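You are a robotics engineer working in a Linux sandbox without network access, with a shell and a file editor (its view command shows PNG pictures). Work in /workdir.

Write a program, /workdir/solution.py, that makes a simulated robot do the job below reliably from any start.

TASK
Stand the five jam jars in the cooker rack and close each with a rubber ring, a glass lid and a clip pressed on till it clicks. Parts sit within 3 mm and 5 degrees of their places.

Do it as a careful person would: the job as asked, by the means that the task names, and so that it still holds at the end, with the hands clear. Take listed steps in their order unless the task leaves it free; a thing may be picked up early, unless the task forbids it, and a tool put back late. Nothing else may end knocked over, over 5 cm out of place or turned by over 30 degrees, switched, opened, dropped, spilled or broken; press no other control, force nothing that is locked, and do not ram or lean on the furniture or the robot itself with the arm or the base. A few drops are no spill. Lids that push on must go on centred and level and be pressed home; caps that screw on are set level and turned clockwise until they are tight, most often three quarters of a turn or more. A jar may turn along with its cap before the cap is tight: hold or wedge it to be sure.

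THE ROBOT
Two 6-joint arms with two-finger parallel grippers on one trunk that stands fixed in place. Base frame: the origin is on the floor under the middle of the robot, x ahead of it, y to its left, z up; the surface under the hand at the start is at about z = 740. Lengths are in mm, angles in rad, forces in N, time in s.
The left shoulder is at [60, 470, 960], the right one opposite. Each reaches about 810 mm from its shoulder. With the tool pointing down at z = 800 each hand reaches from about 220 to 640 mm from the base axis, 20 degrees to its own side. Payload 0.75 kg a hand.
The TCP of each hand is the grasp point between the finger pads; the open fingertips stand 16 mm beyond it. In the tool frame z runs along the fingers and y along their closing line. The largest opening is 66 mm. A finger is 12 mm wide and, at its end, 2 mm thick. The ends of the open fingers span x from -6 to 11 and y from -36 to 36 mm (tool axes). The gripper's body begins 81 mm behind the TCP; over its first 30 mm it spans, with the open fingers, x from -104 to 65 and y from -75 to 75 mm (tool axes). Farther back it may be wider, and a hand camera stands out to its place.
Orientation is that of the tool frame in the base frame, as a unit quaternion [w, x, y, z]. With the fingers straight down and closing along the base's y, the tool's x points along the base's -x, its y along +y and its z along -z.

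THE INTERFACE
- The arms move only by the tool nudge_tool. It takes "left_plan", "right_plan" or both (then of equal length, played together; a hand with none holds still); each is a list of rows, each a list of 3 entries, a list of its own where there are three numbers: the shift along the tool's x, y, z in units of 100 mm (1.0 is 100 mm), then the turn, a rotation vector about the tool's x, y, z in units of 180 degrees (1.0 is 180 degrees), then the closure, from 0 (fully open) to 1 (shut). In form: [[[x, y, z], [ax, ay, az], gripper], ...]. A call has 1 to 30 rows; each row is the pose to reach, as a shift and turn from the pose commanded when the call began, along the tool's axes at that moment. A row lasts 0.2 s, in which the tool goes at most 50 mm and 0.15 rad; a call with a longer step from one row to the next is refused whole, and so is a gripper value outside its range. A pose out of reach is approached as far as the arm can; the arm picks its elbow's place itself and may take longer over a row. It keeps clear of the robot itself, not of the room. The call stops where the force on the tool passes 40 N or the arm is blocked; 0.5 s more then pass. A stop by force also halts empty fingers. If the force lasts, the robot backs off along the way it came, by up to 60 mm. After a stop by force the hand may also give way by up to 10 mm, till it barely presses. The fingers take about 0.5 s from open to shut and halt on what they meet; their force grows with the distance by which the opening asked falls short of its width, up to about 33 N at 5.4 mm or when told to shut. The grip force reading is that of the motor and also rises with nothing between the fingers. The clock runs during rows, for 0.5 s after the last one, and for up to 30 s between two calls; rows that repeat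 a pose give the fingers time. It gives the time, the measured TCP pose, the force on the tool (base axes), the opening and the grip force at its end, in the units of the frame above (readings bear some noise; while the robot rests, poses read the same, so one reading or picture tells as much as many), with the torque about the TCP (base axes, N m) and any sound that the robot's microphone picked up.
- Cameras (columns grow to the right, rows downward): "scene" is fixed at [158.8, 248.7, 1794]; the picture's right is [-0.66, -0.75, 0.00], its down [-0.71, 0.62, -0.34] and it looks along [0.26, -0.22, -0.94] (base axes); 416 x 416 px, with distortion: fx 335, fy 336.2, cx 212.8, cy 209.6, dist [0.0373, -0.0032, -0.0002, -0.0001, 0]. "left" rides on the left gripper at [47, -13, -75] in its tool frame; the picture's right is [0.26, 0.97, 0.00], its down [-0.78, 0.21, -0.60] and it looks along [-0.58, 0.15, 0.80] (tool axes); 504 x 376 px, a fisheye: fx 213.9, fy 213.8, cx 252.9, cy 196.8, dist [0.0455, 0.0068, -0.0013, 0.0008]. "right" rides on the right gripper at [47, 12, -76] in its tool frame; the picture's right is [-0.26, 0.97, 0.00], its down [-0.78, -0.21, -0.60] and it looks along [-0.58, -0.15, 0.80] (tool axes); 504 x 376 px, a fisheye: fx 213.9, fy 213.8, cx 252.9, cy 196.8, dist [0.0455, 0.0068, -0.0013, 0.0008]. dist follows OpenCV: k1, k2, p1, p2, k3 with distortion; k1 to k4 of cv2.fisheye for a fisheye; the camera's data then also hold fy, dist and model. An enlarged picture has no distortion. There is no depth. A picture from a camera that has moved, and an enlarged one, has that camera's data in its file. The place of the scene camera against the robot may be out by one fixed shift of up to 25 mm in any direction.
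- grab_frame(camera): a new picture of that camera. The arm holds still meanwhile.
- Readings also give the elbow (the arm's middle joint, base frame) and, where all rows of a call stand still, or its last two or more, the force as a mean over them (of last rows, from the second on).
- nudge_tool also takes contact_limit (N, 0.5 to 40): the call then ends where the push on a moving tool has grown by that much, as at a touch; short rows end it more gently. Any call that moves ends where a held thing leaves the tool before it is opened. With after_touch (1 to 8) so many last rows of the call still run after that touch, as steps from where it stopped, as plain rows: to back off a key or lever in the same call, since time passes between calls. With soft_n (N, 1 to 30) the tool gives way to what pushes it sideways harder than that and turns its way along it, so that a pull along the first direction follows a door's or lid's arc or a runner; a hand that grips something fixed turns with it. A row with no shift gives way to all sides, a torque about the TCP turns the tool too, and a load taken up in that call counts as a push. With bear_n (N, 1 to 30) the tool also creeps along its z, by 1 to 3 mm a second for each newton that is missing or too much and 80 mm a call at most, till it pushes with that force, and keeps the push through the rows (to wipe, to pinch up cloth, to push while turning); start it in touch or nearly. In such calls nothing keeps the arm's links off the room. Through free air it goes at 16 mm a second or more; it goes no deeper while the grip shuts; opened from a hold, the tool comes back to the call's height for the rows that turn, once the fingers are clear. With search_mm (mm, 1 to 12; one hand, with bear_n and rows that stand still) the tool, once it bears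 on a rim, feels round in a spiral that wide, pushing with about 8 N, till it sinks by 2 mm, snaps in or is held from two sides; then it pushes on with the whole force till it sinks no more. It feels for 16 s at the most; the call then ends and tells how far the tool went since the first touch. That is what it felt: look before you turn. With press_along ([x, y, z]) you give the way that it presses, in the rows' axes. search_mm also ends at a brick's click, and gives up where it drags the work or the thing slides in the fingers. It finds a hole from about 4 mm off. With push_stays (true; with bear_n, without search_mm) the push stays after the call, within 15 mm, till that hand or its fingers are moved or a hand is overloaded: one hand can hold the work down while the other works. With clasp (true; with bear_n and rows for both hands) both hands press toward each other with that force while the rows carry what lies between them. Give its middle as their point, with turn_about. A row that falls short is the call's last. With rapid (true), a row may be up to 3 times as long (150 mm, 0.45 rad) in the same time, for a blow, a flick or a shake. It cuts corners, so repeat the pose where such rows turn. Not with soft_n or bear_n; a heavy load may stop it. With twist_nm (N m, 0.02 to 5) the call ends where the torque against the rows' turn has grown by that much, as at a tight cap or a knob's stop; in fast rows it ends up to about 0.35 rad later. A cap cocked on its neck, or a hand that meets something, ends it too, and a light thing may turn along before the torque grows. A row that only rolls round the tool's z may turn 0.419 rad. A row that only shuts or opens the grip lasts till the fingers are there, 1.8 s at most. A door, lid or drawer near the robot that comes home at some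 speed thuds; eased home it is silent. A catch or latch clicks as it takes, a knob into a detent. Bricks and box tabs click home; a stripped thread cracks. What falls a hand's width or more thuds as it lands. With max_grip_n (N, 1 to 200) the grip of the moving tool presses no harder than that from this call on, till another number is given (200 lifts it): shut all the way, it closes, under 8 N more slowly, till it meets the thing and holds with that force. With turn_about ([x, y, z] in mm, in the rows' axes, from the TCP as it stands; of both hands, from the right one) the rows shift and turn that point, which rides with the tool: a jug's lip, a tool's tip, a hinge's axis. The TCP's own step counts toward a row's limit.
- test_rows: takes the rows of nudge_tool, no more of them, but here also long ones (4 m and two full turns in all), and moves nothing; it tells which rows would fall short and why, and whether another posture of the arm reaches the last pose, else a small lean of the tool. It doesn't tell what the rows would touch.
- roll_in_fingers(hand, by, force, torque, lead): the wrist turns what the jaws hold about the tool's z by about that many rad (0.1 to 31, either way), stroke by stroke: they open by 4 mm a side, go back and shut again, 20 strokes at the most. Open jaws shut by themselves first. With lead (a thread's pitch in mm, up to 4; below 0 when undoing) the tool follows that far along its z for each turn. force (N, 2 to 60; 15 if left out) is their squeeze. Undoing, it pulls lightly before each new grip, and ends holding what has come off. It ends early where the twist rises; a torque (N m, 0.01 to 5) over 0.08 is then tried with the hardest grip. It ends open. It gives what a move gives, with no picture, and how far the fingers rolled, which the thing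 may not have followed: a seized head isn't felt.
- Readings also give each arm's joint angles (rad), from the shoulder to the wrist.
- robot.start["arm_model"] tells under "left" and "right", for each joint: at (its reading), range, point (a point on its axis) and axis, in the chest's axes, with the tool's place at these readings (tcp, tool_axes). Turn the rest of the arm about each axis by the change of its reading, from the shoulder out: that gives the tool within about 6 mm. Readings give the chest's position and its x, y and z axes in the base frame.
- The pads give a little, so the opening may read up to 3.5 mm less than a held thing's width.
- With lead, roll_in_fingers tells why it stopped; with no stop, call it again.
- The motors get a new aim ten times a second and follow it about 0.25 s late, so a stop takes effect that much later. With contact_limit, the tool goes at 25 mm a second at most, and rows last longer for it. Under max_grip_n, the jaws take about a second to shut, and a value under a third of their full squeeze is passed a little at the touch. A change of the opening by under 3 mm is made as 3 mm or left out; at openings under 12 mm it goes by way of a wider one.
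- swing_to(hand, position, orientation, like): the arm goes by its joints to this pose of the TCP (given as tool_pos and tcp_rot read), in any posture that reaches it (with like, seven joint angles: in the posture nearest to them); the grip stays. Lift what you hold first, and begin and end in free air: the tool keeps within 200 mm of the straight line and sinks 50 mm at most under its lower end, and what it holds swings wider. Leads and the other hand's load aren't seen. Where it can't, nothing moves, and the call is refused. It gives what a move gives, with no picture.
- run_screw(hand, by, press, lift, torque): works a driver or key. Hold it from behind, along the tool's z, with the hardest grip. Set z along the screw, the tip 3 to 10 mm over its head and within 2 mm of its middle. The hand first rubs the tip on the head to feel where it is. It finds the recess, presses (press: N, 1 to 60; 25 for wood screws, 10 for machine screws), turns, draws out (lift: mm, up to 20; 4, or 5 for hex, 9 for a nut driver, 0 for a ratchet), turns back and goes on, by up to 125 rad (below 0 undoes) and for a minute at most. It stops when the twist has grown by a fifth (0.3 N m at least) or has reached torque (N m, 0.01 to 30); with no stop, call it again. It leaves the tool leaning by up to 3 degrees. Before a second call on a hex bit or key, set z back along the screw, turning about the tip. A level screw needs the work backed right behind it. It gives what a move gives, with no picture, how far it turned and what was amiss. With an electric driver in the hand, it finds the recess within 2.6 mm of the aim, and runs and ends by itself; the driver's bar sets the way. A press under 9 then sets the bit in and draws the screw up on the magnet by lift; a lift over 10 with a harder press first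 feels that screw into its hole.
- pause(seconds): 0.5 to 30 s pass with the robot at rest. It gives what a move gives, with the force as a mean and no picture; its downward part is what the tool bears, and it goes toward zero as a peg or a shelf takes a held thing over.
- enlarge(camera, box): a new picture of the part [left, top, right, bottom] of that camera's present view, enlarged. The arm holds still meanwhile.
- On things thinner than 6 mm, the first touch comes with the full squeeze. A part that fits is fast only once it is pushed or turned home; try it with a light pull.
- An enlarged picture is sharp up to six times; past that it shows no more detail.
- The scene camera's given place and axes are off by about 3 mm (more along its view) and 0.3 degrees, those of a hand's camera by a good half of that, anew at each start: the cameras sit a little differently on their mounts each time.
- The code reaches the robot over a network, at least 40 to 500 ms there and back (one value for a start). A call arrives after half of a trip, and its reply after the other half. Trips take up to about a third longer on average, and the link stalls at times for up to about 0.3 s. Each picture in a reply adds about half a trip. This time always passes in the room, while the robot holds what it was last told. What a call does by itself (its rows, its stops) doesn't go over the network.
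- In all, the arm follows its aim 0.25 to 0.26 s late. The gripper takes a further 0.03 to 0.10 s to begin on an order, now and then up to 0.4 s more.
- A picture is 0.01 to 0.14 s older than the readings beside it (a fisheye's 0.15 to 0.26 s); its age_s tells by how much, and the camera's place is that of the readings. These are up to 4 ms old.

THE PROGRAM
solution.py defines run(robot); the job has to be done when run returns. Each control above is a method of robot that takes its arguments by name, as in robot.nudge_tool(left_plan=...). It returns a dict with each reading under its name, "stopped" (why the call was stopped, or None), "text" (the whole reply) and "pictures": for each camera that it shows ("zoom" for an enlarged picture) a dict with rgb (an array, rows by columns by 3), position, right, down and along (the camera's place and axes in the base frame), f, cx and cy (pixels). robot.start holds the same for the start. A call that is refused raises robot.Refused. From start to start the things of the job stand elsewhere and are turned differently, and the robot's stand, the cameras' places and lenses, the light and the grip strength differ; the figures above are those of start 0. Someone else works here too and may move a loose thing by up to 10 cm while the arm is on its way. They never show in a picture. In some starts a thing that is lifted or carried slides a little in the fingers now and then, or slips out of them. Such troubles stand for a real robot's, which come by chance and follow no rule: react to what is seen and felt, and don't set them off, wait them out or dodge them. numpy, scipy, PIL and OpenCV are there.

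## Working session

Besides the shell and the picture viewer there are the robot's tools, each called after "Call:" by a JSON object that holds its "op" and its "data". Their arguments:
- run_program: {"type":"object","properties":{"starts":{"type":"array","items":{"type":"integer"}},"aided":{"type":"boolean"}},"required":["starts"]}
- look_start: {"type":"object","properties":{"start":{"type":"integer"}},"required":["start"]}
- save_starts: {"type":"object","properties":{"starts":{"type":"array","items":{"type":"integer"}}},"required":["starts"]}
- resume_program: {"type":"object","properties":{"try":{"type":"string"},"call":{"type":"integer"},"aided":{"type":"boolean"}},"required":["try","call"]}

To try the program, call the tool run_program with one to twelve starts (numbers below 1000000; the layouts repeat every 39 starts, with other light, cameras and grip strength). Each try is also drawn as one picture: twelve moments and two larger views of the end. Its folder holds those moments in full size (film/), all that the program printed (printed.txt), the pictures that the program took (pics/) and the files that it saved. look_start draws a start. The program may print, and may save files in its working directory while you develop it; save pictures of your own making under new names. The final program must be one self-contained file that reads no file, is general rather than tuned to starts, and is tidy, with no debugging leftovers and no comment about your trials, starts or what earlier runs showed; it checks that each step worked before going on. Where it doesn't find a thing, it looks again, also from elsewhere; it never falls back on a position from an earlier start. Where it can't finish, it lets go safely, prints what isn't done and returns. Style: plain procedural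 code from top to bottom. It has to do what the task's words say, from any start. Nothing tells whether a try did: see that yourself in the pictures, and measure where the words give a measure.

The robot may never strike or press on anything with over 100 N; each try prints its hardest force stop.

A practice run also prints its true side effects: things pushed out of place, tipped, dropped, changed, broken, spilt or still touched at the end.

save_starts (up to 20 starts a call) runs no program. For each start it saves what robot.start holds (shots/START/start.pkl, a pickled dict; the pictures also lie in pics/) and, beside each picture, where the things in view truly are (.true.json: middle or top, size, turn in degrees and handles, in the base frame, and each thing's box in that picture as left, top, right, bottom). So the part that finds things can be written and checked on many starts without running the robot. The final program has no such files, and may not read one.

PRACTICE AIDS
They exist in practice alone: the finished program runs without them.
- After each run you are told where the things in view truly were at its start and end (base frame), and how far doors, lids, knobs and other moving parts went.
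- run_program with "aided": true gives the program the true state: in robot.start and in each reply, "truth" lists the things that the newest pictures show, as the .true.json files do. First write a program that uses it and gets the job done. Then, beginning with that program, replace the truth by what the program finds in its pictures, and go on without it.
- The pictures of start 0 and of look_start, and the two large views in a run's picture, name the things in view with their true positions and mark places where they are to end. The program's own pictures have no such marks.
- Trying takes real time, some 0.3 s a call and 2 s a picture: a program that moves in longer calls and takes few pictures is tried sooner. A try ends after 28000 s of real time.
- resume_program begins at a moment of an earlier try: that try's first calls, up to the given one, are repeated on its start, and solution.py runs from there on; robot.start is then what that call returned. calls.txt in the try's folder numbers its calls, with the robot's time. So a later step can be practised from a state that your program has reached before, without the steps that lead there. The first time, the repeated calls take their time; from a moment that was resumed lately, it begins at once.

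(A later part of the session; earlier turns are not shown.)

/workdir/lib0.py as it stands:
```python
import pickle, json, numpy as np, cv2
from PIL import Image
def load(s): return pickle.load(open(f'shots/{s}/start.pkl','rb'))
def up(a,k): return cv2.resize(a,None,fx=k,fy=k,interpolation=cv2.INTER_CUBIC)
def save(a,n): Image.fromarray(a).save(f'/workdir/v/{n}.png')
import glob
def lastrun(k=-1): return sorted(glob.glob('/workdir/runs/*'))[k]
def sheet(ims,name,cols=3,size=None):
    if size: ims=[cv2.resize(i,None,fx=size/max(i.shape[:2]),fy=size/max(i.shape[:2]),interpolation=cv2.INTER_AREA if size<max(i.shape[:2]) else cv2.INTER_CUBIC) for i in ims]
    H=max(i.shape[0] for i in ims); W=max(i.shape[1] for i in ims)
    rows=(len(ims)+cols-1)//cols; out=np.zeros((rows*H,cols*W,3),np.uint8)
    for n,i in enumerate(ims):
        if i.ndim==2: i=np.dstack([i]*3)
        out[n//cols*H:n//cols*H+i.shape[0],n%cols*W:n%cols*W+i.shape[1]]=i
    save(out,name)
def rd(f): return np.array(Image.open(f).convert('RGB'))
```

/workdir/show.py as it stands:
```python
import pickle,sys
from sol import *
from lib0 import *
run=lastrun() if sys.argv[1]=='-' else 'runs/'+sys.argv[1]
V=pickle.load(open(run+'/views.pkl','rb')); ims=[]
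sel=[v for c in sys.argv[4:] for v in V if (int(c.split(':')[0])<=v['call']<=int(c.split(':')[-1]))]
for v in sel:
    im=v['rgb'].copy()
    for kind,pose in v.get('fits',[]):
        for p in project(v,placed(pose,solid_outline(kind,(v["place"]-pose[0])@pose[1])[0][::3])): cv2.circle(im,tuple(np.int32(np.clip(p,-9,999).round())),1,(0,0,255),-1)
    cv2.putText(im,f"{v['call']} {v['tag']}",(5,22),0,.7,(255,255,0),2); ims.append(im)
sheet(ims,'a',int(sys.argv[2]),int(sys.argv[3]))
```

```bash
cd /workdir && sed -n 255,264p runs/023_start0/calls.txt | cut -c1-260; echo; sed -n 238,246p runs/023_start2/calls.txt | cut -c1-260; ls runs/023_start0 | head -20
```

```text
255 322.6 s nudge_tool
256 324.0 s nudge_tool
257 325.2 s nudge_tool
258 326.8 s nudge_tool
259 328.4 s nudge_tool
260 329.8 s nudge_tool
261 332.1 s nudge_tool
262 333.6 s nudge_tool
263 335.6 s nudge_tool
264 336.9 s swing_to

238 311.1 s nudge_tool
239 312.6 s nudge_tool
240 314.0 s nudge_tool
241 316.0 s nudge_tool
242 316.2 s enlarge
243 317.8 s nudge_tool
244 319.4 s nudge_tool
245 320.9 s swing_to
246 321.7 s nudge_tool
calls.txt
film
film.png
log.pkl
out.txt
pics
printed.txt
solution.py
state_138.pkl
state_303.pkl
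state_449.pkl
views.pkl
```

```bash
cd /workdir && sed -n 1,33p runs/023_start2/out.txt | cut -c1-150 | tail -18; sed -n 104,135p runs/023_start2/out.txt | cut -c1-150; python3 show.py 023_start2 4 300 352:368 401:425
```

```text
[170]   sight jar 0.93 [0.1 0.4 0. ] deg [0. 0. 0.]
[176] grip jar 55.0 miss [ 0.1  0.5 -1. ] F [1.2 0.7 4.2]
[178]   held jar 0.91 [-0.   0.3  0.1] deg [-0.1 -0.  -0.2]
[178] room 15.62 0.16
[185]   held jar 0.85 [ 0.   0.1 -0.2] deg [ 0.1  0.  -0.2]
[185]   under socket 0.68 [ 0.8 -0.1  0. ] deg [0. 0. 0.]
[190] down True miss [-0.9 -0.3  0.3] F [-3.3  2.3  3.3]
[193]   sight jar 0.76 [ 0.3 -0.8  0.2] deg [0. 0. 0.]
[193] MOVE jar left 20 66 0.13 [551.7 456.2 740. ] -> [441.8   5.3 748. ] seat
[198]   sight jar 0.77 [ 0.3  0.7 -0.4] deg [0. 0. 0.]
[204] grip jar 54.8 miss [ 0.1 -0.3 -0.8] F [0.8 0.2 2.8]
[206]   held jar 0.79 [-1.   0.1  0.7] deg [ 0.2  0.4 -0.8]
[206] room 35.4 0.35
[213]   held jar 0.85 [ 0.  -0.2 -0.1] deg [-0.1  0.   0.3]
[213]   under socket 0.77 [ 1.2 -0.3  0. ] deg [0. 0. 0.]
[218] down True miss [ 0.6 -0.4  0.3] F [-0.1  0.6  3. ]
[221]   sight jar 0.65 [-9.3  4.7  1.8] deg [0. 0. 0.]
[221] MOVE jar left 20 66 0.1 [433.7   9.7 749.8] -> [441.8   5.3 748. ] seat
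[440]   held ring 0.77 [-0.2 -0.2  0. ] deg [-0.4 -0.7 -0.7]
[440] room 38.57 0.38
[445]   held ring 0.78 [-0.1  0.3  0.3] deg [-0.2 -0.4  0.6]
[445]   under jar 0.69 [-0.1  1.  -0.4] deg [0. 0. 0.]
[452] down True miss [-0.2 -0.3 -0.2] F [-2.1 -2.6  2.3]
[456]   sight ring 0.97 [ 0.3 -0.4 -0.1] deg [0. 0. 0.]
[456] MOVE ring left 20 26 1.31 [443.9   4.  807.5] -> [535.7 115.8 808. ] seat
[463]   sight ring 0.97 [0.6 0.2 0.7] deg [0. 0. 0.]
[470] grip ring 11.6 miss [ 0.8 -1.5  0.3] F [ 0.5 -1.4  2.6]
[472]   held ring 0.95 [ 0.2 -0.2  0.3] deg [-0.6 -1.   1.1]
[472] room 19.37 0.22
[477]   held ring 0.91 [ 0.1 -0.3 -0.1] deg [-0.1  0.4  0.4]
[477]   under jar 0.73 [-0.4 -0.  -0.3] deg [0. 0. 0.]
[482] down True miss [ 1.2 -0.3  0.3] F [ 1.8 -0.7  2.9]
[486]   sight ring 0.97 [ 1.4 -0.3  0.6] deg [0. 0. 0.]
[486] MOVE ring right 20 26 6.02 [ 560.9 -375.   760. ] -> [443.6   3.4 808. ] seat
[493]   sight ring 0.96 [ 0.5 -0.1 -1.2] deg [0. 0. 0.]
[502] grip ring 12.2 miss [1.3 0.8 0.7] F [-0.9 -0.1  2.7]
[504]   held ring 1.0 [ 0.1 -0.1  0. ] deg [ 0.1 -0.5 -0.9]
[504] room 39.11 0.38
[509]   held ring 0.93 [-0.   0.4  0.1] deg [ 0.  -0.1 -0. ]
[509]   under jar 0.71 [ 0.1  1.3 -0.5] deg [0. 0. 0.]
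[514] down True miss [0.8 1.8 2.9] F [-2.  -2.1  6.5]
[518]   sight ring 0.97 [-0.5 -0.7  0.4] deg [0. 0. 0.]
[518] MOVE ring left 32 26 2.36 [443.2   4.1 807.8] -> [583.2  39.4 808. ] seat
[525]   sight ring 0.99 [0.6 0.2 0.3] deg [0. 0. 0.]
[532] grip ring 11.2 miss [ 0.2 -0.3 -0.1] F [-0.9  1.7  2.8]
[534]   held ring 0.91 [-0.3 -0.4  0.2] deg [ 0.1 -0.2 -0.5]
[534] room 8.71 0.26
[539]   held ring 0.95 [-0.   0.3  0. ] deg [-0.1  0.1 -0. ]
[539]   under jar 0.83 [ 0.5 -0.3  0.2] deg [0. 0. 0.]
[545] down True miss [-0.5 -0.9  0. ] F [-0.7  0.9  3.5]
```

View /workdir/v/a.png

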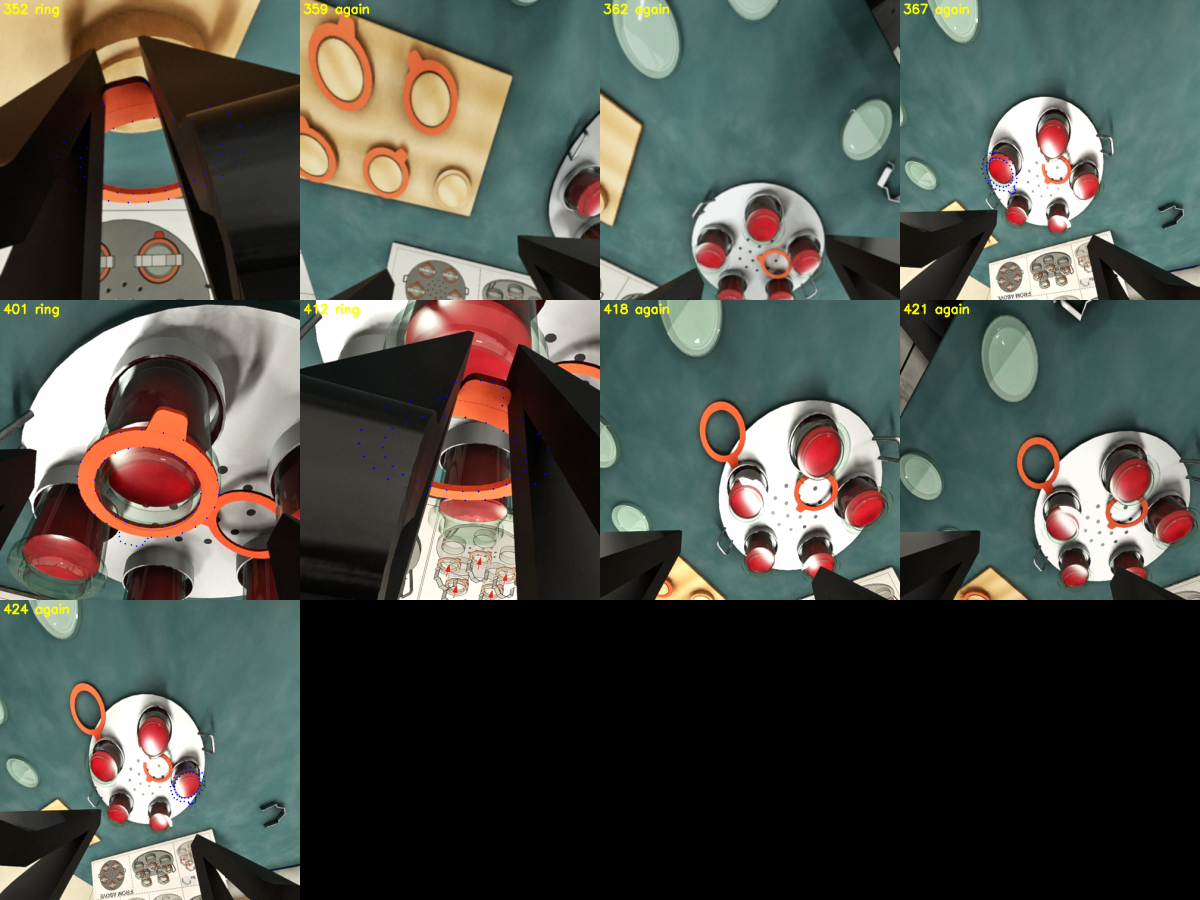

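```bash
cd /workdir && for s in 0 1 2 4 5 6; do echo == $s moves $(grep -c MOVE runs/023_start$s/out.txt) grips $(grep -c "\] grip" runs/023_start$s/out.txt); awk '/MOVE/{m=$3" "$4} /left the tool|thud|slid/{print $1,m,substr($0,index($0,$2),60)}' runs/023_start$s/out.txt | head -12; done; sed -n 48,175p runs/023_start0/out.txt | grep -v -E "room|rack seen" | cut -c1-130 | sed -n 14,100p
```

```text
== 0 moves 60 grips 44
[261] jar left STOP stopped in row 7 (left hand): the held thing left the t
== 1 moves 50 grips 29
== 2 moves 51 grips 44
[243] jar left STOP stopped in row 4 (left hand): the held thing left the t
[354] ring right STOP stopped (right hand): the held thing left the tool; the
[413] ring left STOP stopped in row 5 (left hand): the held thing left the t
== 4 moves 56 grips 15
[270] jar left STOP stopped in row 4 (left hand): the held thing left the t
[409] ring right STOP stopped in row 3 (right hand): the held thing left the 
[712] lid left TEXT heard: thud
== 5 moves 63 grips 61
== 6 moves 57 grips 51
[3390] clip left STOP stopped (left hand): the held thing left the tool; the 
[3390] clip left TEXT heard: thud
[319]   held ring 0.94 [0.3 0.7 1. ] deg [ 0.2 -0.7  0.6]
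[324]   held ring 1.0 [-0.2  0.1  0.1] deg [ 0.1 -0.1  0.5]
[324]   under jar 0.79 [-0.6  0.2 -0.5] deg [0. 0. 0.]
[328] down True miss [ 0.3 -0.1  0.6] F [-3.9 -3.   2.2]
[332]   sight ring 0.98 [0.7 0.5 0.5] deg [0. 0. 0.]
[332] MOVE ring right 20 26 1.45 [ 580.2 -307.3  760. ] -> [554.3 -34.4 808. ] seat
[337]   sight ring 0.97 [-0.2  0.3 -0.2] deg [0. 0. 0.]
[343] grip ring 11.1 miss [-0.  -0.4 -0.5] F [-4.8 -2.   2.1]
[345]   held ring 0.44 [ 0.4 -0.5 -1.4] deg [1.4 1.5 0.2]
[345]     HELD WIDE ring 0.94 [-0.7  0.9 -9.2] deg [10.3 14.4  1.3]
[350]   held ring 0.95 [-0.1  0.8 -0. ] deg [-0.4 -0.1  0.6]
[350]   under jar 0.8 [-0.1 -0.2 -0.7] deg [0. 0. 0.]
[354] down False miss [1.3 1.6 4.4] F [-0.7  0.7  4. ]
[356]   held ring 0.68 [-0.7 -1.5 -1.1] deg [ 0.3 -1.4 -0.5]
[361]   held ring 0.89 [ 0.2 -0.8  0. ] deg [-0.  -0.3 -0.7]
[361]   under jar 0.8 [ 1.1  0.6 -0.5] deg [0. 0. 0.]
[365] down True miss [-0.7  0.1  2. ] F [-3.2 -2.7  4.2]
[369]   sight ring 0.99 [-0.3  1.3  0.5] deg [0. 0. 0.]
[369] MOVE ring right 20 26 0.5 [ 500.6 -347.   760. ] -> [423.8  31.8 808. ] seat
[374]   sight ring 0.97 [-0.5 -0.3 -0.2] deg [0. 0. 0.]
[380] grip ring 10.9 miss [-0.7 -0.1 -1.1] F [-1.4 -0.7  1.9]
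[382]   held ring 1.0 [0.1 0.  0.3] deg [-0.6 -0.2 -0.1]
[387]   held ring 0.84 [-0.5  0.7  0.4] deg [ 0.1 -0.2  1. ]
[387]   under jar 0.79 [-0.2 -0.4 -1. ] deg [0. 0. 0.]
[391] down True miss [1.2 0.5 1.5] F [0.8 1.9 5.4]
[395]   sight ring 0.97 [ 1.8 -0.1  0.8] deg [0. 0. 0.]
[395] MOVE ring right 20 26 0.45 [ 577.7 -392.3  760. ] -> [492.7 -98.8 808. ] seat
[400]   sight ring 0.98 [-0.3 -0.6  0.3] deg [0. 0. 0.]
[406] grip ring 11.6 miss [0.3 1.1 0. ] F [-1.7 -0.1  1.8]
[408]   held ring 0.96 [ 0.3  0.5 -0. ] deg [-0.2 -0.5  0.4]
[413]   held ring 1.0 [ 0.1 -0.4  0.1] deg [-0.3 -0.1  0.2]
[413]   under jar 0.71 [-0.8  0.5 -0.6] deg [0. 0. 0.]
[418] down True miss [1.1 0.2 1.1] F [-0.2 -0.4  2.2]
[422]   sight ring 0.97 [1.2 0.9 0.7] deg [0. 0. 0.]
[422] MOVE ring right 20 26 0.56 [ 501.7 -261.5  760. ] -> [411.1 -58.3 808. ] seat
[427]   sight ring 0.98 [ 1.3 -0.3 -0.1] deg [0. 0. 0.]
[433] grip ring 11.4 miss [ 0.3  0.8 -1.3] F [-2.2 -0.7  1.9]
[435]   held ring 0.95 [-0.2  0.3  0.1] deg [-0.5 -0.1  0.7]
[440]   held ring 1.0 [ 0.2  0.1 -0.1] deg [-0.1 -0.3  0.1]
[440]   under jar 0.75 [-0.2  0.3 -0.5] deg [0. 0. 0.]
[445] down True miss [-0.9  1.   0.3] F [-0.2  0.6  3. ]
[449]   sight ring 0.97 [-0.6  1.3  0.2] deg [0. 0. 0.]
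[449] kept state
[449] MOVE lid right 32 66 1.24 [ 672.6 -346.   740. ] -> [512.9  45.3 810. ] seat
[454]   sight lid 0.74 [ 0.1 -0.5 -0. ] deg [0. 0. 0.]
[461] grip lid 54.4 miss [1.  0.5 1.2] F [-4.1 -0.8  1.6]
[463]   held lid 0.67 [0.3 0.6 0.2] deg [ 0.3 -0.3  0. ]
[468]   held lid 0.56 [-0.  -0.  -0.1] deg [-0.1  0.1 -0.2]
[468]   under ring 0.65 [ 0.3 -0.2  0.2] deg [0. 0. 0.]
[472] down True miss [ 0.5 -0.   1.2] F [0.6 0.5 1.1]
[475]   sight lid 0.78 [ 0.4 -0.2  0.4] deg [0. 0. 0.]
[475] MOVE lid right 32 66 0.97 [ 315.8 -235.9  740. ] -> [555.  -32.5 810. ] seat
[480]   sight lid 0.83 [ 0.  -0.1  0.7] deg [0. 0. 0.]
[486] grip lid 54.6 miss [-0.3 -0.   0.4] F [-1.9 -1.1  1.8]
[488]   held lid 0.68 [-0.2  0.  -0.5] deg [ 0.3  0.2 -0.5]
[493]   held lid 0.55 [-0.1 -0.1 -0.1] deg [-0.1  0.3  0.2]
[495]   held lid 0.5 [-0.2 -0.2 -0. ] deg [-0.2  0.2  0.2]
[495] PUT FAILED True
[510]   sight lid 0.97 [-1.7 -1.3 -2.3] deg [0. 0. 0.]
[510] MOVE lid right 32 66 0.97 [ 315.8 -236.   740.7] -> [555.  -32.5 810. ] seat
[514]   sight lid 0.84 [-1.8 -1.3 -0.2] deg [0. 0. 0.]
[519] grip lid 54.6 miss [-0.4 -0.2 -0.1] F [-2.2 -0.8  1.9]
[521]   held lid 0.7 [-0.1 -0.3 -0.1] deg [ 0.4 -0.1  0. ]
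[526]   held lid 0.53 [ 0.1  0.1 -0.3] deg [-0.   0.2  0.4]
[528]   held lid 0.52 [ 0.  -0.  -0.2] deg [-0.1  0.   0.7]
[528] PUT FAILED True
[544]   sight lid 0.96 [-1.6 -0.9 -2.3] deg [0. 0. 0.]
[544] MOVE lid right 32 66 0.96 [ 314.  -237.3  740.6] -> [555.  -32.5 810. ] seat
[548]   sight lid 0.81 [2.2 0.5 0. ] deg [0. 0. 0.]
[554] grip lid 54.6 miss [2.9 2.  0.4] F [-1.7 -0.8  2. ]
[556]   held lid 0.67 [ 1.5  2.8 -0.4] deg [ 0.1  0.  -0.3]
[561]   held lid 0.52 [ 0.2  0.1 -0.3] deg [-0.   0.1  0. ]
[563]   held lid 0.54 [ 0.1  0.  -0.2] deg [-0.   0.2  0.3]
[563] PUT FAILED True
[580]   sight lid 0.96 [-1.5 -1.1 -2.6] deg [0. 0. 0.]
[580] MOVE lid right 32 66 1.15 [ 411.3 -209.2  740. ] -> [555.  -32.5 810. ] seat
[584]   sight lid 0.82 [ 0.4 -0.5  0.1] deg [0. 0. 0.]
[589] grip lid 54.7 miss [ 0.3 -0.  -0.7] F [-3.6 -1.4  2.1]
[591]   held lid 0.8 [0.  0.4 0.4] deg [0.3 0.3 0.2]
[596]   held lid 0.51 [-0.  -0.1 -0.1] deg [-0.2  0.2  0.2]
[598]   held lid 0.51 [-0.  -0.1 -0.1] deg [-0.2  0.1  0. ]
[598] PUT FAILED True
[612]   sight lid 0.97 [-1.3 -0.8 -2.5] deg [0. 0. 0.]
[612] MOVE lid right 32 66 1.09 [ 365.8 -325.2  740. ] -> [555.  -32.5 810. ] seat
[616]   sight lid 0.77 [-0.1  0.2  0.1] deg [0. 0. 0.]
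[624] grip lid 54.9 miss [1.6 1.2 0.5] F [-2.5 -1.6  2.8]
[626]   held lid 0.44 [ 1.7 -0.2 -0.2] deg [-0.1 -0.4 -0.5]
```

```bash
cd /workdir && f(){ grep -v -E "room|rack seen" runs/023_start$1/out.txt | awk -v a=$2 -v b=$3 '{n=substr($1,2)+0} n>=a&&n<=b' | cut -c1-${4:-125}; }; grep -m3 -n "STOP.*force\|STOP.*block" runs/023_start{0,1,4}/out.txt | cut -c1-150; echo; f 1 135 584 | grep -v -E "sight|grip |down True|held (jar|ring|lid) (0.[789]|1.0)|under .* 0.[6789]" ; f 1 584 720 | grep -v TEXT
```

```text
runs/023_start0/out.txt:268:[908] STOP stopped in row 4 (right hand): the force on the tool passed its limit at 40 N (the readings are from after the 
runs/023_start0/out.txt:269:[909] STOP stopped in row 4 (right hand): the force on the tool passed its limit at 46 N (the readings are from after the 
runs/023_start0/out.txt:270:[910] STOP stopped in row 3 (right hand): the force on the tool passed its limit at 51 N (the readings are from after the 
runs/023_start1/out.txt:201:[637] STOP stopped in row 4 (right hand): the force on the tool passed its limit at 44 N (the readings are from after the 
runs/023_start1/out.txt:203:[638] STOP stopped in row 4 (right hand): the force on the tool passed its limit at 47 N (the readings are from after the 
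runs/023_start1/out.txt:205:[639] STOP stopped in row 4 (right hand): the force on the tool passed its limit at 51 N (the readings are from after the 
runs/023_start4/out.txt:249:[735] STOP stopped in row 3 (left hand): the force on the tool passed its limit at 54 N (the readings are from after the s
runs/023_start4/out.txt:253:[748] STOP stopped in row 3 (left hand): the force on the tool passed its limit at 46 N (the readings are from after the s
runs/023_start4/out.txt:254:[749] STOP stopped in row 3 (left hand): the force on the tool passed its limit at 46 N (the readings are from after the s

[135] missing [0, 0, 0, 0] {'centre': array([510.5, -63.2, 748. ]), 'yaw': np.float64(3.1066860685499065)}
[135] kept state
[135] kept state
[135] MOVE jar right 32 66 0.57 [324.7 127.  740. ] -> [581.9 -89.2 748. ] seat
[162] MOVE jar left 20 66 3.22 [556.6 198.  740. ] -> [390.  60. 740.] relay
[189] MOVE jar right 20 66 0.14 [390.5  59.3 739.7] -> [ 507.8 -139.1  748. ] seat
[219] MOVE jar left 32 66 1.03 [371.9 252.3 740. ] -> [557.3  -3.3 748. ] seat
[249] MOVE jar left 32 66 0.82 [473.3 302.5 740. ] -> [437.4 -84.1 748. ] seat
[276] MOVE jar left 20 66 0.29 [548.7 423.4 740. ] -> [468.   -0.2 748. ] seat
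[304] kept state
[304] MOVE ring right 20 26 1.72 [ 582.5 -244.7  760. ] -> [559.5  -5.6 808. ] seat
[333] MOVE ring right 20 26 0.87 [ 586.1 -330.6  760. ] -> [583.1 -89.8 808. ] seat
[359] MOVE ring right 8 26 1.04 [ 508.3 -377.   760. ] -> [468.1  -0.  808. ] seat
[377]   held ring 0.68 [-2.7 -0.1  1.2] deg [ 0.8 -1.6 -0.3]
[386] MOVE ring right 20 26 0.28 [ 588.3 -416.1  760. ] -> [ 509.8 -138.9  808. ] seat
[401]     HELD WIDE ring 0.92 [ 1.5 -0.3 -0.7] deg [-0.  -1.5 -0. ]
[406]   held ring 0.63 [-1.  -0.7 -2.3] deg [-1.5  1.8  0.6]
[414] MOVE ring right 20 26 0.96 [ 504.5 -291.5  760. ] -> [437. -86. 808.] seat
[427]     HELD WIDE ring 0.83 [-0.8  0.5  4.3] deg [ 5.1 -4.6  0.5]
[432]     HELD WIDE ring 0.96 [-1.6  0.6 -1.3] deg [-1.   4.5  1.2]
[436] down False miss [2.5 1.6 4.3] F [-2.5 -1.7  8.3]
[438]     HELD WIDE ring 0.96 [-1.8  0.7  7.7] deg [ 2.6 -9.6  0.4]
[443]   held ring 0.63 [-0.8  0.9  0.6] deg [ 0.8 -0.8  0.6]
[443]     HELD WIDE ring 0.73 [-0.4 -0.1  3.8] deg [ 2.2 -6.7 -0.6]
[451] kept state
[451] MOVE lid right 32 66 1.19 [ 416.4 -300.5  740. ] -> [559.7  -4.  810. ] seat
[471]   held lid 0.63 [ 0.  -0.1 -0. ] deg [ 0.1 -0.  -0. ]
[479] MOVE lid right 32 66 0.81 [ 367.5 -223.   740. ] -> [584.2 -89.6 810. ] seat
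[500]   held lid 0.58 [-0.7 -0.9 -0.1] deg [-0.1 -0.2 -0.8]
[510] MOVE lid right 20 66 0.36 [ 263.9 -193.5  740. ] -> [470.1   0.8 810. ] seat
[534] MOVE lid right 20 66 0.4 [ 384.8 -419.7  740. ] -> [ 509.4 -139.8  810. ] seat
[551]   held lid 0.46 [-1.1 -0.3 -1.3] deg [-0.3 -3.8  0.1]
[551]     HELD WIDE lid 0.73 [ 0.3  0.1 -5.2] deg [ 0.8 -1.7 -0.1]
[559] MOVE lid right 20 66 0.41 [ 296.6 -429.4  740. ] -> [438.  -83.1 810. ] seat
[584] kept state
[584] MOVE clip right -40 66 1.39 [291.   24.5 740. ] -> [586.2 -82.3 821.4] seat
[584]   sight lid 0.94 [0.2 0.9 0.5] deg [0. 0. 0.]
[584] kept state
[584] MOVE clip right -40 66 1.39 [291.   24.5 740. ] -> [586.2 -82.3 821.4] seat
[589]   sight clip 1.0 [ 1.  -1.7 -0.4] deg [0. 0. 0.]
[596] NOT GRIPPED [-2.3 14.  72.2] F [0.4 1.3 2. ]
[601] MOVE clip right -40 66 1.42 [292.   22.7 739.6] -> [586.2 -82.3 821.4] seat
[605]   sight clip 1.0 [-0.2  0.9 -2.3] deg [0. 0. 0.]
[612] NOT GRIPPED [ 7.7 20.1 84.9] F [-0.5  0.6  1.8]
[617] MOVE clip right -40 66 1.41 [291.8  23.6 737.3] -> [586.2 -82.3 821.4] seat
[620] SWING REFUSED [ 1.4  0.7  1.5 -1.   0.9 -1.4]
[624]   sight clip 1.0 [ 0.4 -0.3  2.8] deg [0.  0.  0.1]
[631] NOT GRIPPED [  8.8 -13.9  83.8] F [-0.7  1.   2.8]
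[636] MOVE clip right -40 66 2.11 [292.2  23.3 740.1] -> [580.6 -83.8 821.4] seat
[637] STOP stopped in row 4 (right hand): the force on the tool passed its limit at 44 N (the readings are from after the sto
[638] STOP stopped in row 4 (right hand): the force on the tool passed its limit at 47 N (the readings are from after the sto
[639] STOP stopped in row 4 (right hand): the force on the tool passed its limit at 51 N (the readings are from after the sto
[639] SWING REFUSED [0.9 0.8 0.6 0.  1.4 0. ]
[642] MOVE clip right -40 66 3.33 [292.2  23.3 740.1] -> [580.6 -83.8 821.4] seat
[645] STOP stopped in row 3 (right hand): the force on the tool passed its limit at 64 N (the readings are from after the sto
[646] STOP stopped in row 3 (right hand): the force on the tool passed its limit at 44 N (the readings are from after the sto
[647] STOP stopped in row 3 (right hand): the force on the tool passed its limit at 44 N (the readings are from after the sto
[647] SWING REFUSED [0.9 0.8 0.6 0.  1.4 0. ]
[650] MOVE clip right -40 66 2.11 [319.7 -70.6 740. ] -> [580.6 -83.8 821.4] seat
[653] STOP stopped in row 3 (right hand): the force on the tool passed its limit at 43 N (the readings are from after the sto
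[654] STOP stopped in row 5 (right hand): the force on the tool passed its limit at 44 N (the readings are from after the sto
[655] STOP stopped in row 5 (right hand): the force on the tool passed its limit at 44 N (the readings are from after the sto
[658] MOVE clip right -40 66 2.52 [319.7 -70.6 740. ] -> [580.6 -83.8 821.4] seat
[661] STOP stopped in row 5 (right hand): the force on the tool passed its limit at 46 N (the readings are from after the sto
[662] STOP stopped in row 5 (right hand): the force on the tool passed its limit at 46 N (the readings are from after the sto
[663] STOP stopped in row 4 (right hand): the force on the tool passed its limit at 70 N (the readings are from after the sto
[666] MOVE clip right -40 66 3.38 [292.2  23.3 740.1] -> [580.6 -83.8 821.4] seat
[669] STOP stopped in row 4 (right hand): the force on the tool passed its limit at 49 N (the readings are from after the sto
[670] STOP stopped in row 4 (right hand): the force on the tool passed its limit at 49 N (the readings are from after the sto
[671] STOP stopped in row 4 (right hand): the force on the tool passed its limit at 47 N (the readings are from after the sto
[674] MOVE clip right -40 66 4.03 [292.2  23.3 740.1] -> [580.6 -83.8 821.4] seat
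[677] STOP stopped in row 4 (right hand): the force on the tool passed its limit at 66 N (the readings are from after the sto
[678] STOP stopped in row 5 (right hand): the force on the tool passed its limit at 59 N (the readings are from after the sto
[679] STOP stopped in row 4 (right hand): the force on the tool passed its limit at 50 N (the readings are from after the sto
[682] MOVE clip right -40 66 0.96 [292.2  23.3 740.1] -> [ 502.5 -130.7  821.4] seat
[687] SWING REFUSED [ 1.4  0.8  1.5 -1.   0.8 -1.5]
[690] STOP stopped in row 3 (right hand): the force on the tool passed its limit at 50 N (the readings are from after the sto
[696] MOVE clip right -40 66 0.96 [292.2  23.3 740.1] -> [ 502.5 -130.7  821.4] seat
[697] STOP stopped in row 4 (right hand): the force on the tool passed its limit at 49 N (the readings are from after the sto
[698] STOP stopped in row 3 (right hand): the force on the tool passed its limit at 62 N (the readings are from after the sto
[699] STOP stopped in row 3 (right hand): the force on the tool passed its limit at 47 N (the readings are from after the sto
[699] SWING REFUSED [0.9 0.8 0.6 0.  1.4 0. ]
[702] MOVE clip right -40 66 0.91 [292.2  23.3 740.1] -> [464.8 -85.9 821.4] seat
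[705] STOP stopped in row 3 (right hand): the force on the tool passed its limit at 47 N (the readings are from after the sto
[706] STOP stopped in row 3 (right hand): the force on the tool passed its limit at 49 N (the readings are from after the sto
[707] STOP stopped in row 3 (right hand): the force on the tool passed its limit at 41 N (the readings are from after the sto
[710] MOVE clip right -40 66 1.45 [292.2  23.3 740.1] -> [464.8 -85.9 821.4] seat
[713] STOP stopped in row 3 (right hand): the force on the tool passed its limit at 47 N (the readings are from after the sto
[714] STOP stopped in row 3 (right hand): the force on the tool passed its limit at 48 N (the readings are from after the sto
[715] STOP stopped in row 3 (right hand): the force on the tool passed its limit at 46 N (the readings are from after the sto
[718] MOVE clip right -40 66 2.67 [292.2  23.3 740.1] -> [464.8 -85.9 821.4] seat
```

```bash
cd /workdir && f(){ grep -v -E "room|rack seen" runs/023_start$1/out.txt | awk -v a=$2 -v b=$3 '{n=substr($1,2)+0} n>=a&&n<=b' | cut -c1-${4:-125}; }; f 5 132 613 | grep -v -E "sight .*0.[789]|grip |down True|held (jar|ring|lid) (0.[789]|1.0)|under .* 0.[6789]" ; f 5 613 740; echo; f 4 432 720 | grep -v -E "grip |down True|held (jar|ring|lid) (0.[789]|1.0)|under .* 0.[6789]"
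```

```text
[132] missing [0, 0, 0, 0] {'centre': array([485. , -52.9, 748. ]), 'yaw': np.float64(-1.6406094968746698)}
[132] kept state
[132] kept state
[132] MOVE jar left 20 66 3.11 [517.5 186.5 740. ] -> [330.  60. 740.] relay
[159] MOVE jar right 20 66 0.04 [331.7  58.3 739.9] -> [ 503.4 -126.6  748. ] seat
[190] MOVE jar left 20 66 3.44 [550.1 309.9 740. ] -> [330.  60. 740.] relay
[201] MOVE jar left 20 66 3.48 [495.8 259.9 740. ] -> [330.  60. 740.] relay
[225] MOVE jar right 20 66 0.35 [330.7  57.8 740. ] -> [560.8 -58.2 748. ] seat
[256] MOVE jar left 32 66 1.04 [687.7 384.4 740. ] -> [420.6 -93.2 748. ] seat
[286] MOVE jar left 32 66 0.78 [378. 349. 740.] -> [513.5  17.6 748. ] seat
[313] MOVE jar left 43 66 2.28 [680.7 171.8 740. ] -> [426.8  -4.1 748. ] seat
[343] kept state
[343] MOVE ring right 20 26 0.86 [ 592.5 -277.4  760. ] -> [515.2  15.5 808. ] seat
[374] MOVE ring right 20 26 1.47 [ 592.4 -363.2  760. ] -> [562.4 -56.9 808. ] seat
[400] MOVE ring right 20 26 0.75 [ 514.1 -321.1  760. ] -> [427.   -4.2 808. ] seat
[413]     HELD WIDE ring 1.0 [-0.2 -0.1  0.5] deg [ 0.2 -0.6  0. ]
[426] MOVE ring right 8 26 0.79 [ 513.9 -406.9  760. ] -> [ 505.2 -125.9  808. ] seat
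[452] MOVE ring right 20 26 0.32 [ 592.5 -449.3  760. ] -> [420.4 -93.1 808. ] seat
[478] kept state
[478] MOVE lid left 32 66 0.87 [ 299.8 -115.3  740. ] -> [515.6  15.6 810. ] seat
[499]   held lid 0.62 [ 0.1 -0.  -0.1] deg [-0.  -0.1 -0.2]
[506] MOVE lid right 20 66 0.86 [ 402.2 -349.8  740. ] -> [561.9 -56.9 810. ] seat
[521]   held lid 0.65 [0.7 0.  0.1] deg [ 0.  -0.1  0.1]
[533] MOVE lid right 20 66 0.28 [ 407.2 -439.6  740. ] -> [428.3  -3.6 810. ] seat
[548]   held lid 0.57 [ 0.5 -0.  -0.1] deg [ 0.  -0.  -0.5]
[560] MOVE lid right 20 66 0.27 [ 422.2 -251.1  740. ] -> [ 505.9 -125.1  810. ] seat
[577]   held lid 0.68 [-0.  -0.1 -0. ] deg [-0.  -0.1 -0.3]
[584] MOVE lid right 20 66 0.32 [ 317.9 -260.7  740. ] -> [421.7 -92.3 810. ] seat
[613] kept state
[613] MOVE clip right 20 18 4.57 [311.3 -24.5 740. ] -> [ 310. -260.  740.] relay
[613]   sight lid 0.86 [0.6 0.5 0.2] deg [0. 0. 0.]
[613] kept state
[613] MOVE clip right 20 18 4.57 [311.3 -24.5 740. ] -> [ 310. -260.  740.] relay
[618]   sight clip 1.0 [-0.8  0.3  0.7] deg [ 0.   0.  -0.1]
[627] grip clip 1.4 miss [0.9 1.3 0.4] F [-1.1 -2.3  1.4]
[629]   held clip 0.82 [1.4 0.9 0.5] deg [ 0.3 -0.1 -4.7]
[636]   held clip 0.82 [-0.1  0.  -0.2] deg [ 0.1 -0.1 -0. ]
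[640] down True miss [-0.8  0.   1. ] F [-4.3 -5.   9.8]
[644]   sight clip 1.0 [-1.1  0.4  0.5] deg [0.  0.  0.4]
[644] MOVE clip right -40 66 0.58 [ 308.9 -259.6  740.5] -> [ 503.8 -118.1  821.4] seat
[649]   sight clip 1.0 [-0.1 -0.1  0.4] deg [ 0.   0.  -0.3]
[655] grip clip 61.3 miss [ 0.3 -0.1 -0.8] F [-2.1 -2.7  1.6]
[657]   held clip 0.94 [ 0.4  0.3 -0. ] deg [-0.2  0.1 -0.2]
[664]   held clip 0.9 [-0.1 -0.1  0. ] deg [0.3 0.2 0.3]
[664]   under lid 0.75 [ 2.3 -6.8  0.2] deg [0. 0. 0.]
[670] down True miss [ 0.6 -0.4  0.5] F [-0.9 -1.2  2.8]
[680] press 42 F [-0.5 -1.1 33.3] moved [-0.1  0.7 -0.8] 0.97 []
[681] press 46 F [-0.3 -0.7 35.4] moved [-0.1  0.7 -0.8] 0.97 []
[684]   held clip 0.88 [-0.  -0.3  0.4] deg [1.3 0.4 0.1]
[689]   held clip 0.91 [ 0.1 -0.  -0.1] deg [-0.2 -0.   0.3]
[689]   under lid 0.78 [ 3.1 -6.7  0.2] deg [0. 0. 0.]
[695] down True miss [-0.2  0.9  0.6] F [-2.  -0.9  3.7]
[705] press 42 F [ 2.3 -0.1 34.2] moved [-0.2  0.5 -0.6] 0.82 []
[706] press 46 F [ 0.3 -0.8 36.5] moved [-0.1  0.5 -0.7] 0.78 []
[709]   held clip 0.89 [0.  0.1 0.1] deg [-0.6  0.1  0.1]
[714]   held clip 0.91 [ 0.1  0.1 -0.1] deg [-0.2  0.1  0.1]
[714]   under lid 0.78 [ 2.9 -6.9  0.2] deg [0. 0. 0.]
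[720] down True miss [-0.2  0.1  0.7] F [-2.1 -1.3  2.6]
[730] press 42 F [-2.1 -1.6 33.9] moved [-0.   0.6 -0.9] 0.84 []
[731] press 46 F [-2.5 -1.2 35.7] moved [-0.   0.5 -1. ] 0.7 []
[732] PUT FAILED True

[449]   sight ring 0.99 [-0.  -0.6  1. ] deg [0. 0. 0.]
[449] MOVE ring right 8 26 0.71 [ 499.1 -420.5  760. ] -> [359.1   4.7 808. ] seat
[454]   sight ring 0.97 [ 0.1 -0.6 -0.5] deg [0. 0. 0.]
[462]   held ring 0.53 [0.9 2.1 2.8] deg [-0.7 -2.5  1.1]
[462]     HELD WIDE ring 0.67 [-4.9  1.3  1.9] deg [-1.  -9.7  0.6]
[467]   held ring 0.62 [-1.5  0.3  0.8] deg [-0.4 -1.2  0.4]
[471] down False miss [0.6 1.6 4.3] F [0.2 0.4 8.5]
[473]   held ring 0.38 [-2.   3.  -0.6] deg [-0.2 -0.8  0.9]
[473]     HELD WIDE ring 0.62 [-6.2 -2.1 -9.8] deg [ 0.5 11.8  0. ]
[487]   sight ring 0.72 [ 2.1 -0.7 -2.4] deg [  0.   0. 180.]
[501]   sight ring 0.94 [ 1.4 -3.3 -3. ] deg [0. 0. 0.]
[501] MOVE ring right 8 26 0.74 [ 448.8 -278.6  760. ] -> [359.1   4.7 808. ] seat
[505]   sight ring 0.97 [-0.7 -0.7  0. ] deg [0. 0. 0.]
[518]   under jar 0.52 [ 2.3  0.5 -0.2] deg [0. 0. 0.]
[527]   sight ring 0.97 [-0.5  1.   0.6] deg [0. 0. 0.]
[527] NO MOVE ring [array([552.1, -39.6, 740. ])]
[527] NO MOVE ring [array([552.1, -39.6, 740. ])]
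[527] NO MOVE ring [array([552.1, -39.6, 740. ])]
[527] NO MOVE ring [array([552.1, -39.6, 740. ])]
[527] NO MOVE ring [array([552.1, -39.6, 740. ])]
[527] NO MOVE ring [array([552.1, -39.6, 740. ])]
[527] MOVE lid left 20 66 0.2 [226.6 -49.7 740. ] -> [445.8  24.8 810. ] seat
[534]   sight lid 0.85 [-0.1 -0.3  0.8] deg [0. 0. 0.]
[535] TEXT left hand out of reach, approached as far as the arm can: row 2 (row 2: the arm would meet the robot's body; short
[536] TEXT left hand out of reach, approached as far as the arm can: row 2 (row 2: the arm would meet the robot's body; short
[537] TEXT left hand out of reach, approached as far as the arm can: row 4 (row 4: the arm would meet the robot's body; short
[538] TEXT left hand out of reach, approached as far as the arm can: row 7 (row 7: the arm would meet the robot's body; short
[538] NOT GRIPPED [-1.8 -0.2 39.7] F [-0.1  0.   1.2]
[546]   sight lid 0.94 [-1.3 -2.2 -1.8] deg [0. 0. 0.]
[546] MOVE lid left 20 66 0.19 [226.5 -49.9 740.8] -> [445.8  24.8 810. ] seat
[551] TEXT left hand out of reach, approached as far as the arm can: row 4 (row 4: the arm would meet the robot's body; short
[552]   sight lid 0.87 [-0.2 -0.2  0.2] deg [0. 0. 0.]
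[553] TEXT left hand out of reach, approached as far as the arm can: row 1 (row 1: the arm would meet the robot's body; short
[554] TEXT left hand out of reach, approached as far as the arm can: row 2 (row 2: the arm would meet the robot's body; short
[555] TEXT left hand out of reach, approached as far as the arm can: row 4 (row 4: the arm would meet the robot's body; short
[556] TEXT left hand out of reach, approached as far as the arm can: row 2 (row 2: the arm would meet the robot's body; short
[557] TEXT left hand out of reach, approached as far as the arm can: row 1 (row 1: the arm would meet the robot's body; short
[558] TEXT left hand out of reach, approached as far as the arm can: row 1 (row 1: the arm would meet the robot's body; short
[559] TEXT left hand out of reach, approached as far as the arm can: row 1 (row 1: the arm would meet the robot's body; short
[559] NOT GRIPPED [-8.4 28.8 50.2] F [ 0.9  0.  -1.9]
[566]   sight lid 0.95 [-1.6 -2.6 -2.6] deg [0. 0. 0.]
[566] MOVE lid left 20 66 0.19 [226.3 -50.1 741. ] -> [445.8  24.8 810. ] seat
[568] SWING REFUSED [ 1.2  0.6  1.4  0.3  0.8 -0.8]
[569] TEXT left hand out of reach, approached as far as the arm can: row 23 (row 23: the arm would meet the robot's body; sho
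[571] TEXT left hand out of reach, approached as far as the arm can: row 1 (row 1: the arm would meet the robot's body; short
[572]   sight lid 0.83 [ 0.1 -0.   0.2] deg [0. 0. 0.]
[574] TEXT left hand out of reach, approached as far as the arm can: row 9 (row 9: the arm would meet the robot's body; short
[575] TEXT left hand out of reach, approached as far as the arm can: row 5 (row 5: the arm would meet the robot's body; short
[576] TEXT left hand out of reach, approached as far as the arm can: row 9 (row 9: the arm would meet the robot's body; short
[577] TEXT left hand out of reach, approached as far as the arm can: row 14 (row 14: the arm would meet the robot's body; sho
[578] TEXT left hand out of reach, approached as far as the arm can: row 14 (row 14: the arm would meet the robot's body; sho
[579] TEXT left hand out of reach, approached as far as the arm can: row 20 (row 20: the arm would meet the robot's body; sho
[579] NOT GRIPPED [-13.2  13.2  71.1] F [-0.5  0.7  0.9]
[586]   sight lid 0.95 [-1.4 -2.5 -2.4] deg [0. 0. 0.]
[586] MOVE lid right 20 66 0.68 [ 316.6 -378.   740. ] -> [445.8  24.8 810. ] seat
[590]   sight lid 0.89 [ 0.6 -0.1  0.4] deg [0. 0. 0.]
[603]   under ring 0.46 [ 0.3 -0.7 -0.5] deg [0. 0. 0.]
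[616]   sight lid 0.98 [-0.6  1.5  0.6] deg [0. 0. 0.]
[616] MOVE lid right 20 66 0.35 [ 242.4 -176.2  740. ] -> [494.3 -52.  810. ] seat
[621]   sight lid 0.86 [-0.1  0.6  0.5] deg [0. 0. 0.]
[625] TEXT right hand out of reach, approached as far as the arm can: row 3 (row 3: the arm would meet the robot's body; shor
[625] NOT GRIPPED [ 0.3 -0.8  9.1] F [-1.  -3.6  2.3]
[631]   sight lid 0.95 [-2.1 -1.6 -1.9] deg [0. 0. 0.]
[631] MOVE lid right 20 66 0.35 [ 242.3 -175.7  740.5] -> [494.3 -52.  810. ] seat
[635]   sight lid 0.84 [0.  0.  0.2] deg [0. 0. 0.]
[640] TEXT right hand out of reach, approached as far as the arm can: row 2 (row 2: the arm would meet the robot's body; shor
[640] NOT GRIPPED [-0.1  0.5 10.8] F [-0.2 -0.8  1.9]
[646]   sight lid 0.94 [-1.8 -1.5 -1.8] deg [0. 0. 0.]
[646] MOVE lid right 20 66 0.35 [ 242.4 -175.6  740.7] -> [494.3 -52.  810. ] seat
[650]   sight lid 0.86 [ 0.1  0.  -0.1] deg [0. 0. 0.]
[656] TEXT right hand out of reach, approached as far as the arm can: row 2 (row 2: the arm would meet the robot's body; shor
[656] NOT GRIPPED [ 0.5 -0.5  9.8] F [-1.1 -2.6  2.5]
[662]   sight lid 0.94 [-2.  -1.5 -1.8] deg [0. 0. 0.]
[662] MOVE lid right 20 66 0.93 [ 323.8 -218.6  740. ] -> [494.3 -52.  810. ] seat
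[666]   sight lid 0.86 [-0.3  0.5  0.6] deg [0. 0. 0.]
[688]   sight lid 0.98 [-0.9 -0.8  0.8] deg [0. 0. 0.]
[688] MOVE lid left 20 66 0.22 [226.4 -50.1 741.2] -> [360.9   6.2 810. ] seat
[691] SWING REFUSED [ 1.2  0.7  1.4  0.3  0.7 -0.8]
[692] TEXT left hand out of reach, approached as far as the arm can: row 23 (row 23: the arm would meet the robot's body; sho
[694] TEXT left hand out of reach, approached as far as the arm can: row 1 (row 1: the arm would meet the robot's body; short
[695]   sight lid 0.85 [ 0.2  0.2 -0.2] deg [0. 0. 0.]
[696] TEXT left hand out of reach, approached as far as the arm can: row 1 (row 1: the arm would meet the robot's body; short
[697] TEXT left hand out of reach, approached as far as the arm can: row 1 (row 1: the arm would meet the robot's body; short
[698] TEXT left hand out of reach, approached as far as the arm can: row 3 (row 3: the arm would meet the robot's body; short
[699] TEXT left hand out of reach, approached as far as the arm can: row 5 (row 5: the arm would meet the robot's body; short
[700] TEXT left hand out of reach, approached as far as the arm can: row 7 (row 7: the arm would meet the robot's body; short
[701] TEXT left hand out of reach, approached as far as the arm can: row 5 (row 5: the arm would meet the robot's body; short
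[702] TEXT left hand out of reach, approached as far as the arm can: row 9 (row 9: the arm would meet the robot's body; short
[702] NOT GRIPPED [-8.4 36.  55. ] F [ 2.5 -4.2 -0.5]
[704] TEXT left hand out of reach, approached as far as the arm can: row 7 (row 7: the arm is stretched; short by 10.0 mm and
[709]   sight lid 0.84 [ 2.3 -9.2 -7.8] deg [-10.3  -9.   -0.4]
[709] MOVE lid left 20 66 0.23 [226.6 -49.9 741. ] -> [360.9   6.2 810. ] seat
[711] SWING REFUSED [ 1.2  0.8  1.4  0.4  0.6 -0.8]
[712] TEXT left hand out of reach, approached as far as the arm can: row 23 (row 23: the arm would meet the robot's body; sho
[712] TEXT heard: thud
[714] TEXT left hand out of reach, approached as far as the arm can: row 1 (row 1: the arm would meet the robot's body; short
[715]   sight lid 0.85 [-0.2  0.2 -0.1] deg [0. 0. 0.]
[716] TEXT left hand out of reach, approached as far as the arm can: row 1 (row 1: the arm would meet the robot's body; short
[717] TEXT left hand out of reach, approached as far as the arm can: row 1 (row 1: the arm would meet the robot's body; short
[718] TEXT left hand out of reach, approached as far as the arm can: row 1 (row 1: the arm would meet the robot's body; short
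[719] TEXT left hand out of reach, approached as far as the arm can: row 1 (row 1: the arm would meet the robot's body; short
[720] TEXT left hand out of reach, approached as far as the arm can: row 1 (row 1: the arm would meet the robot's body; short
```

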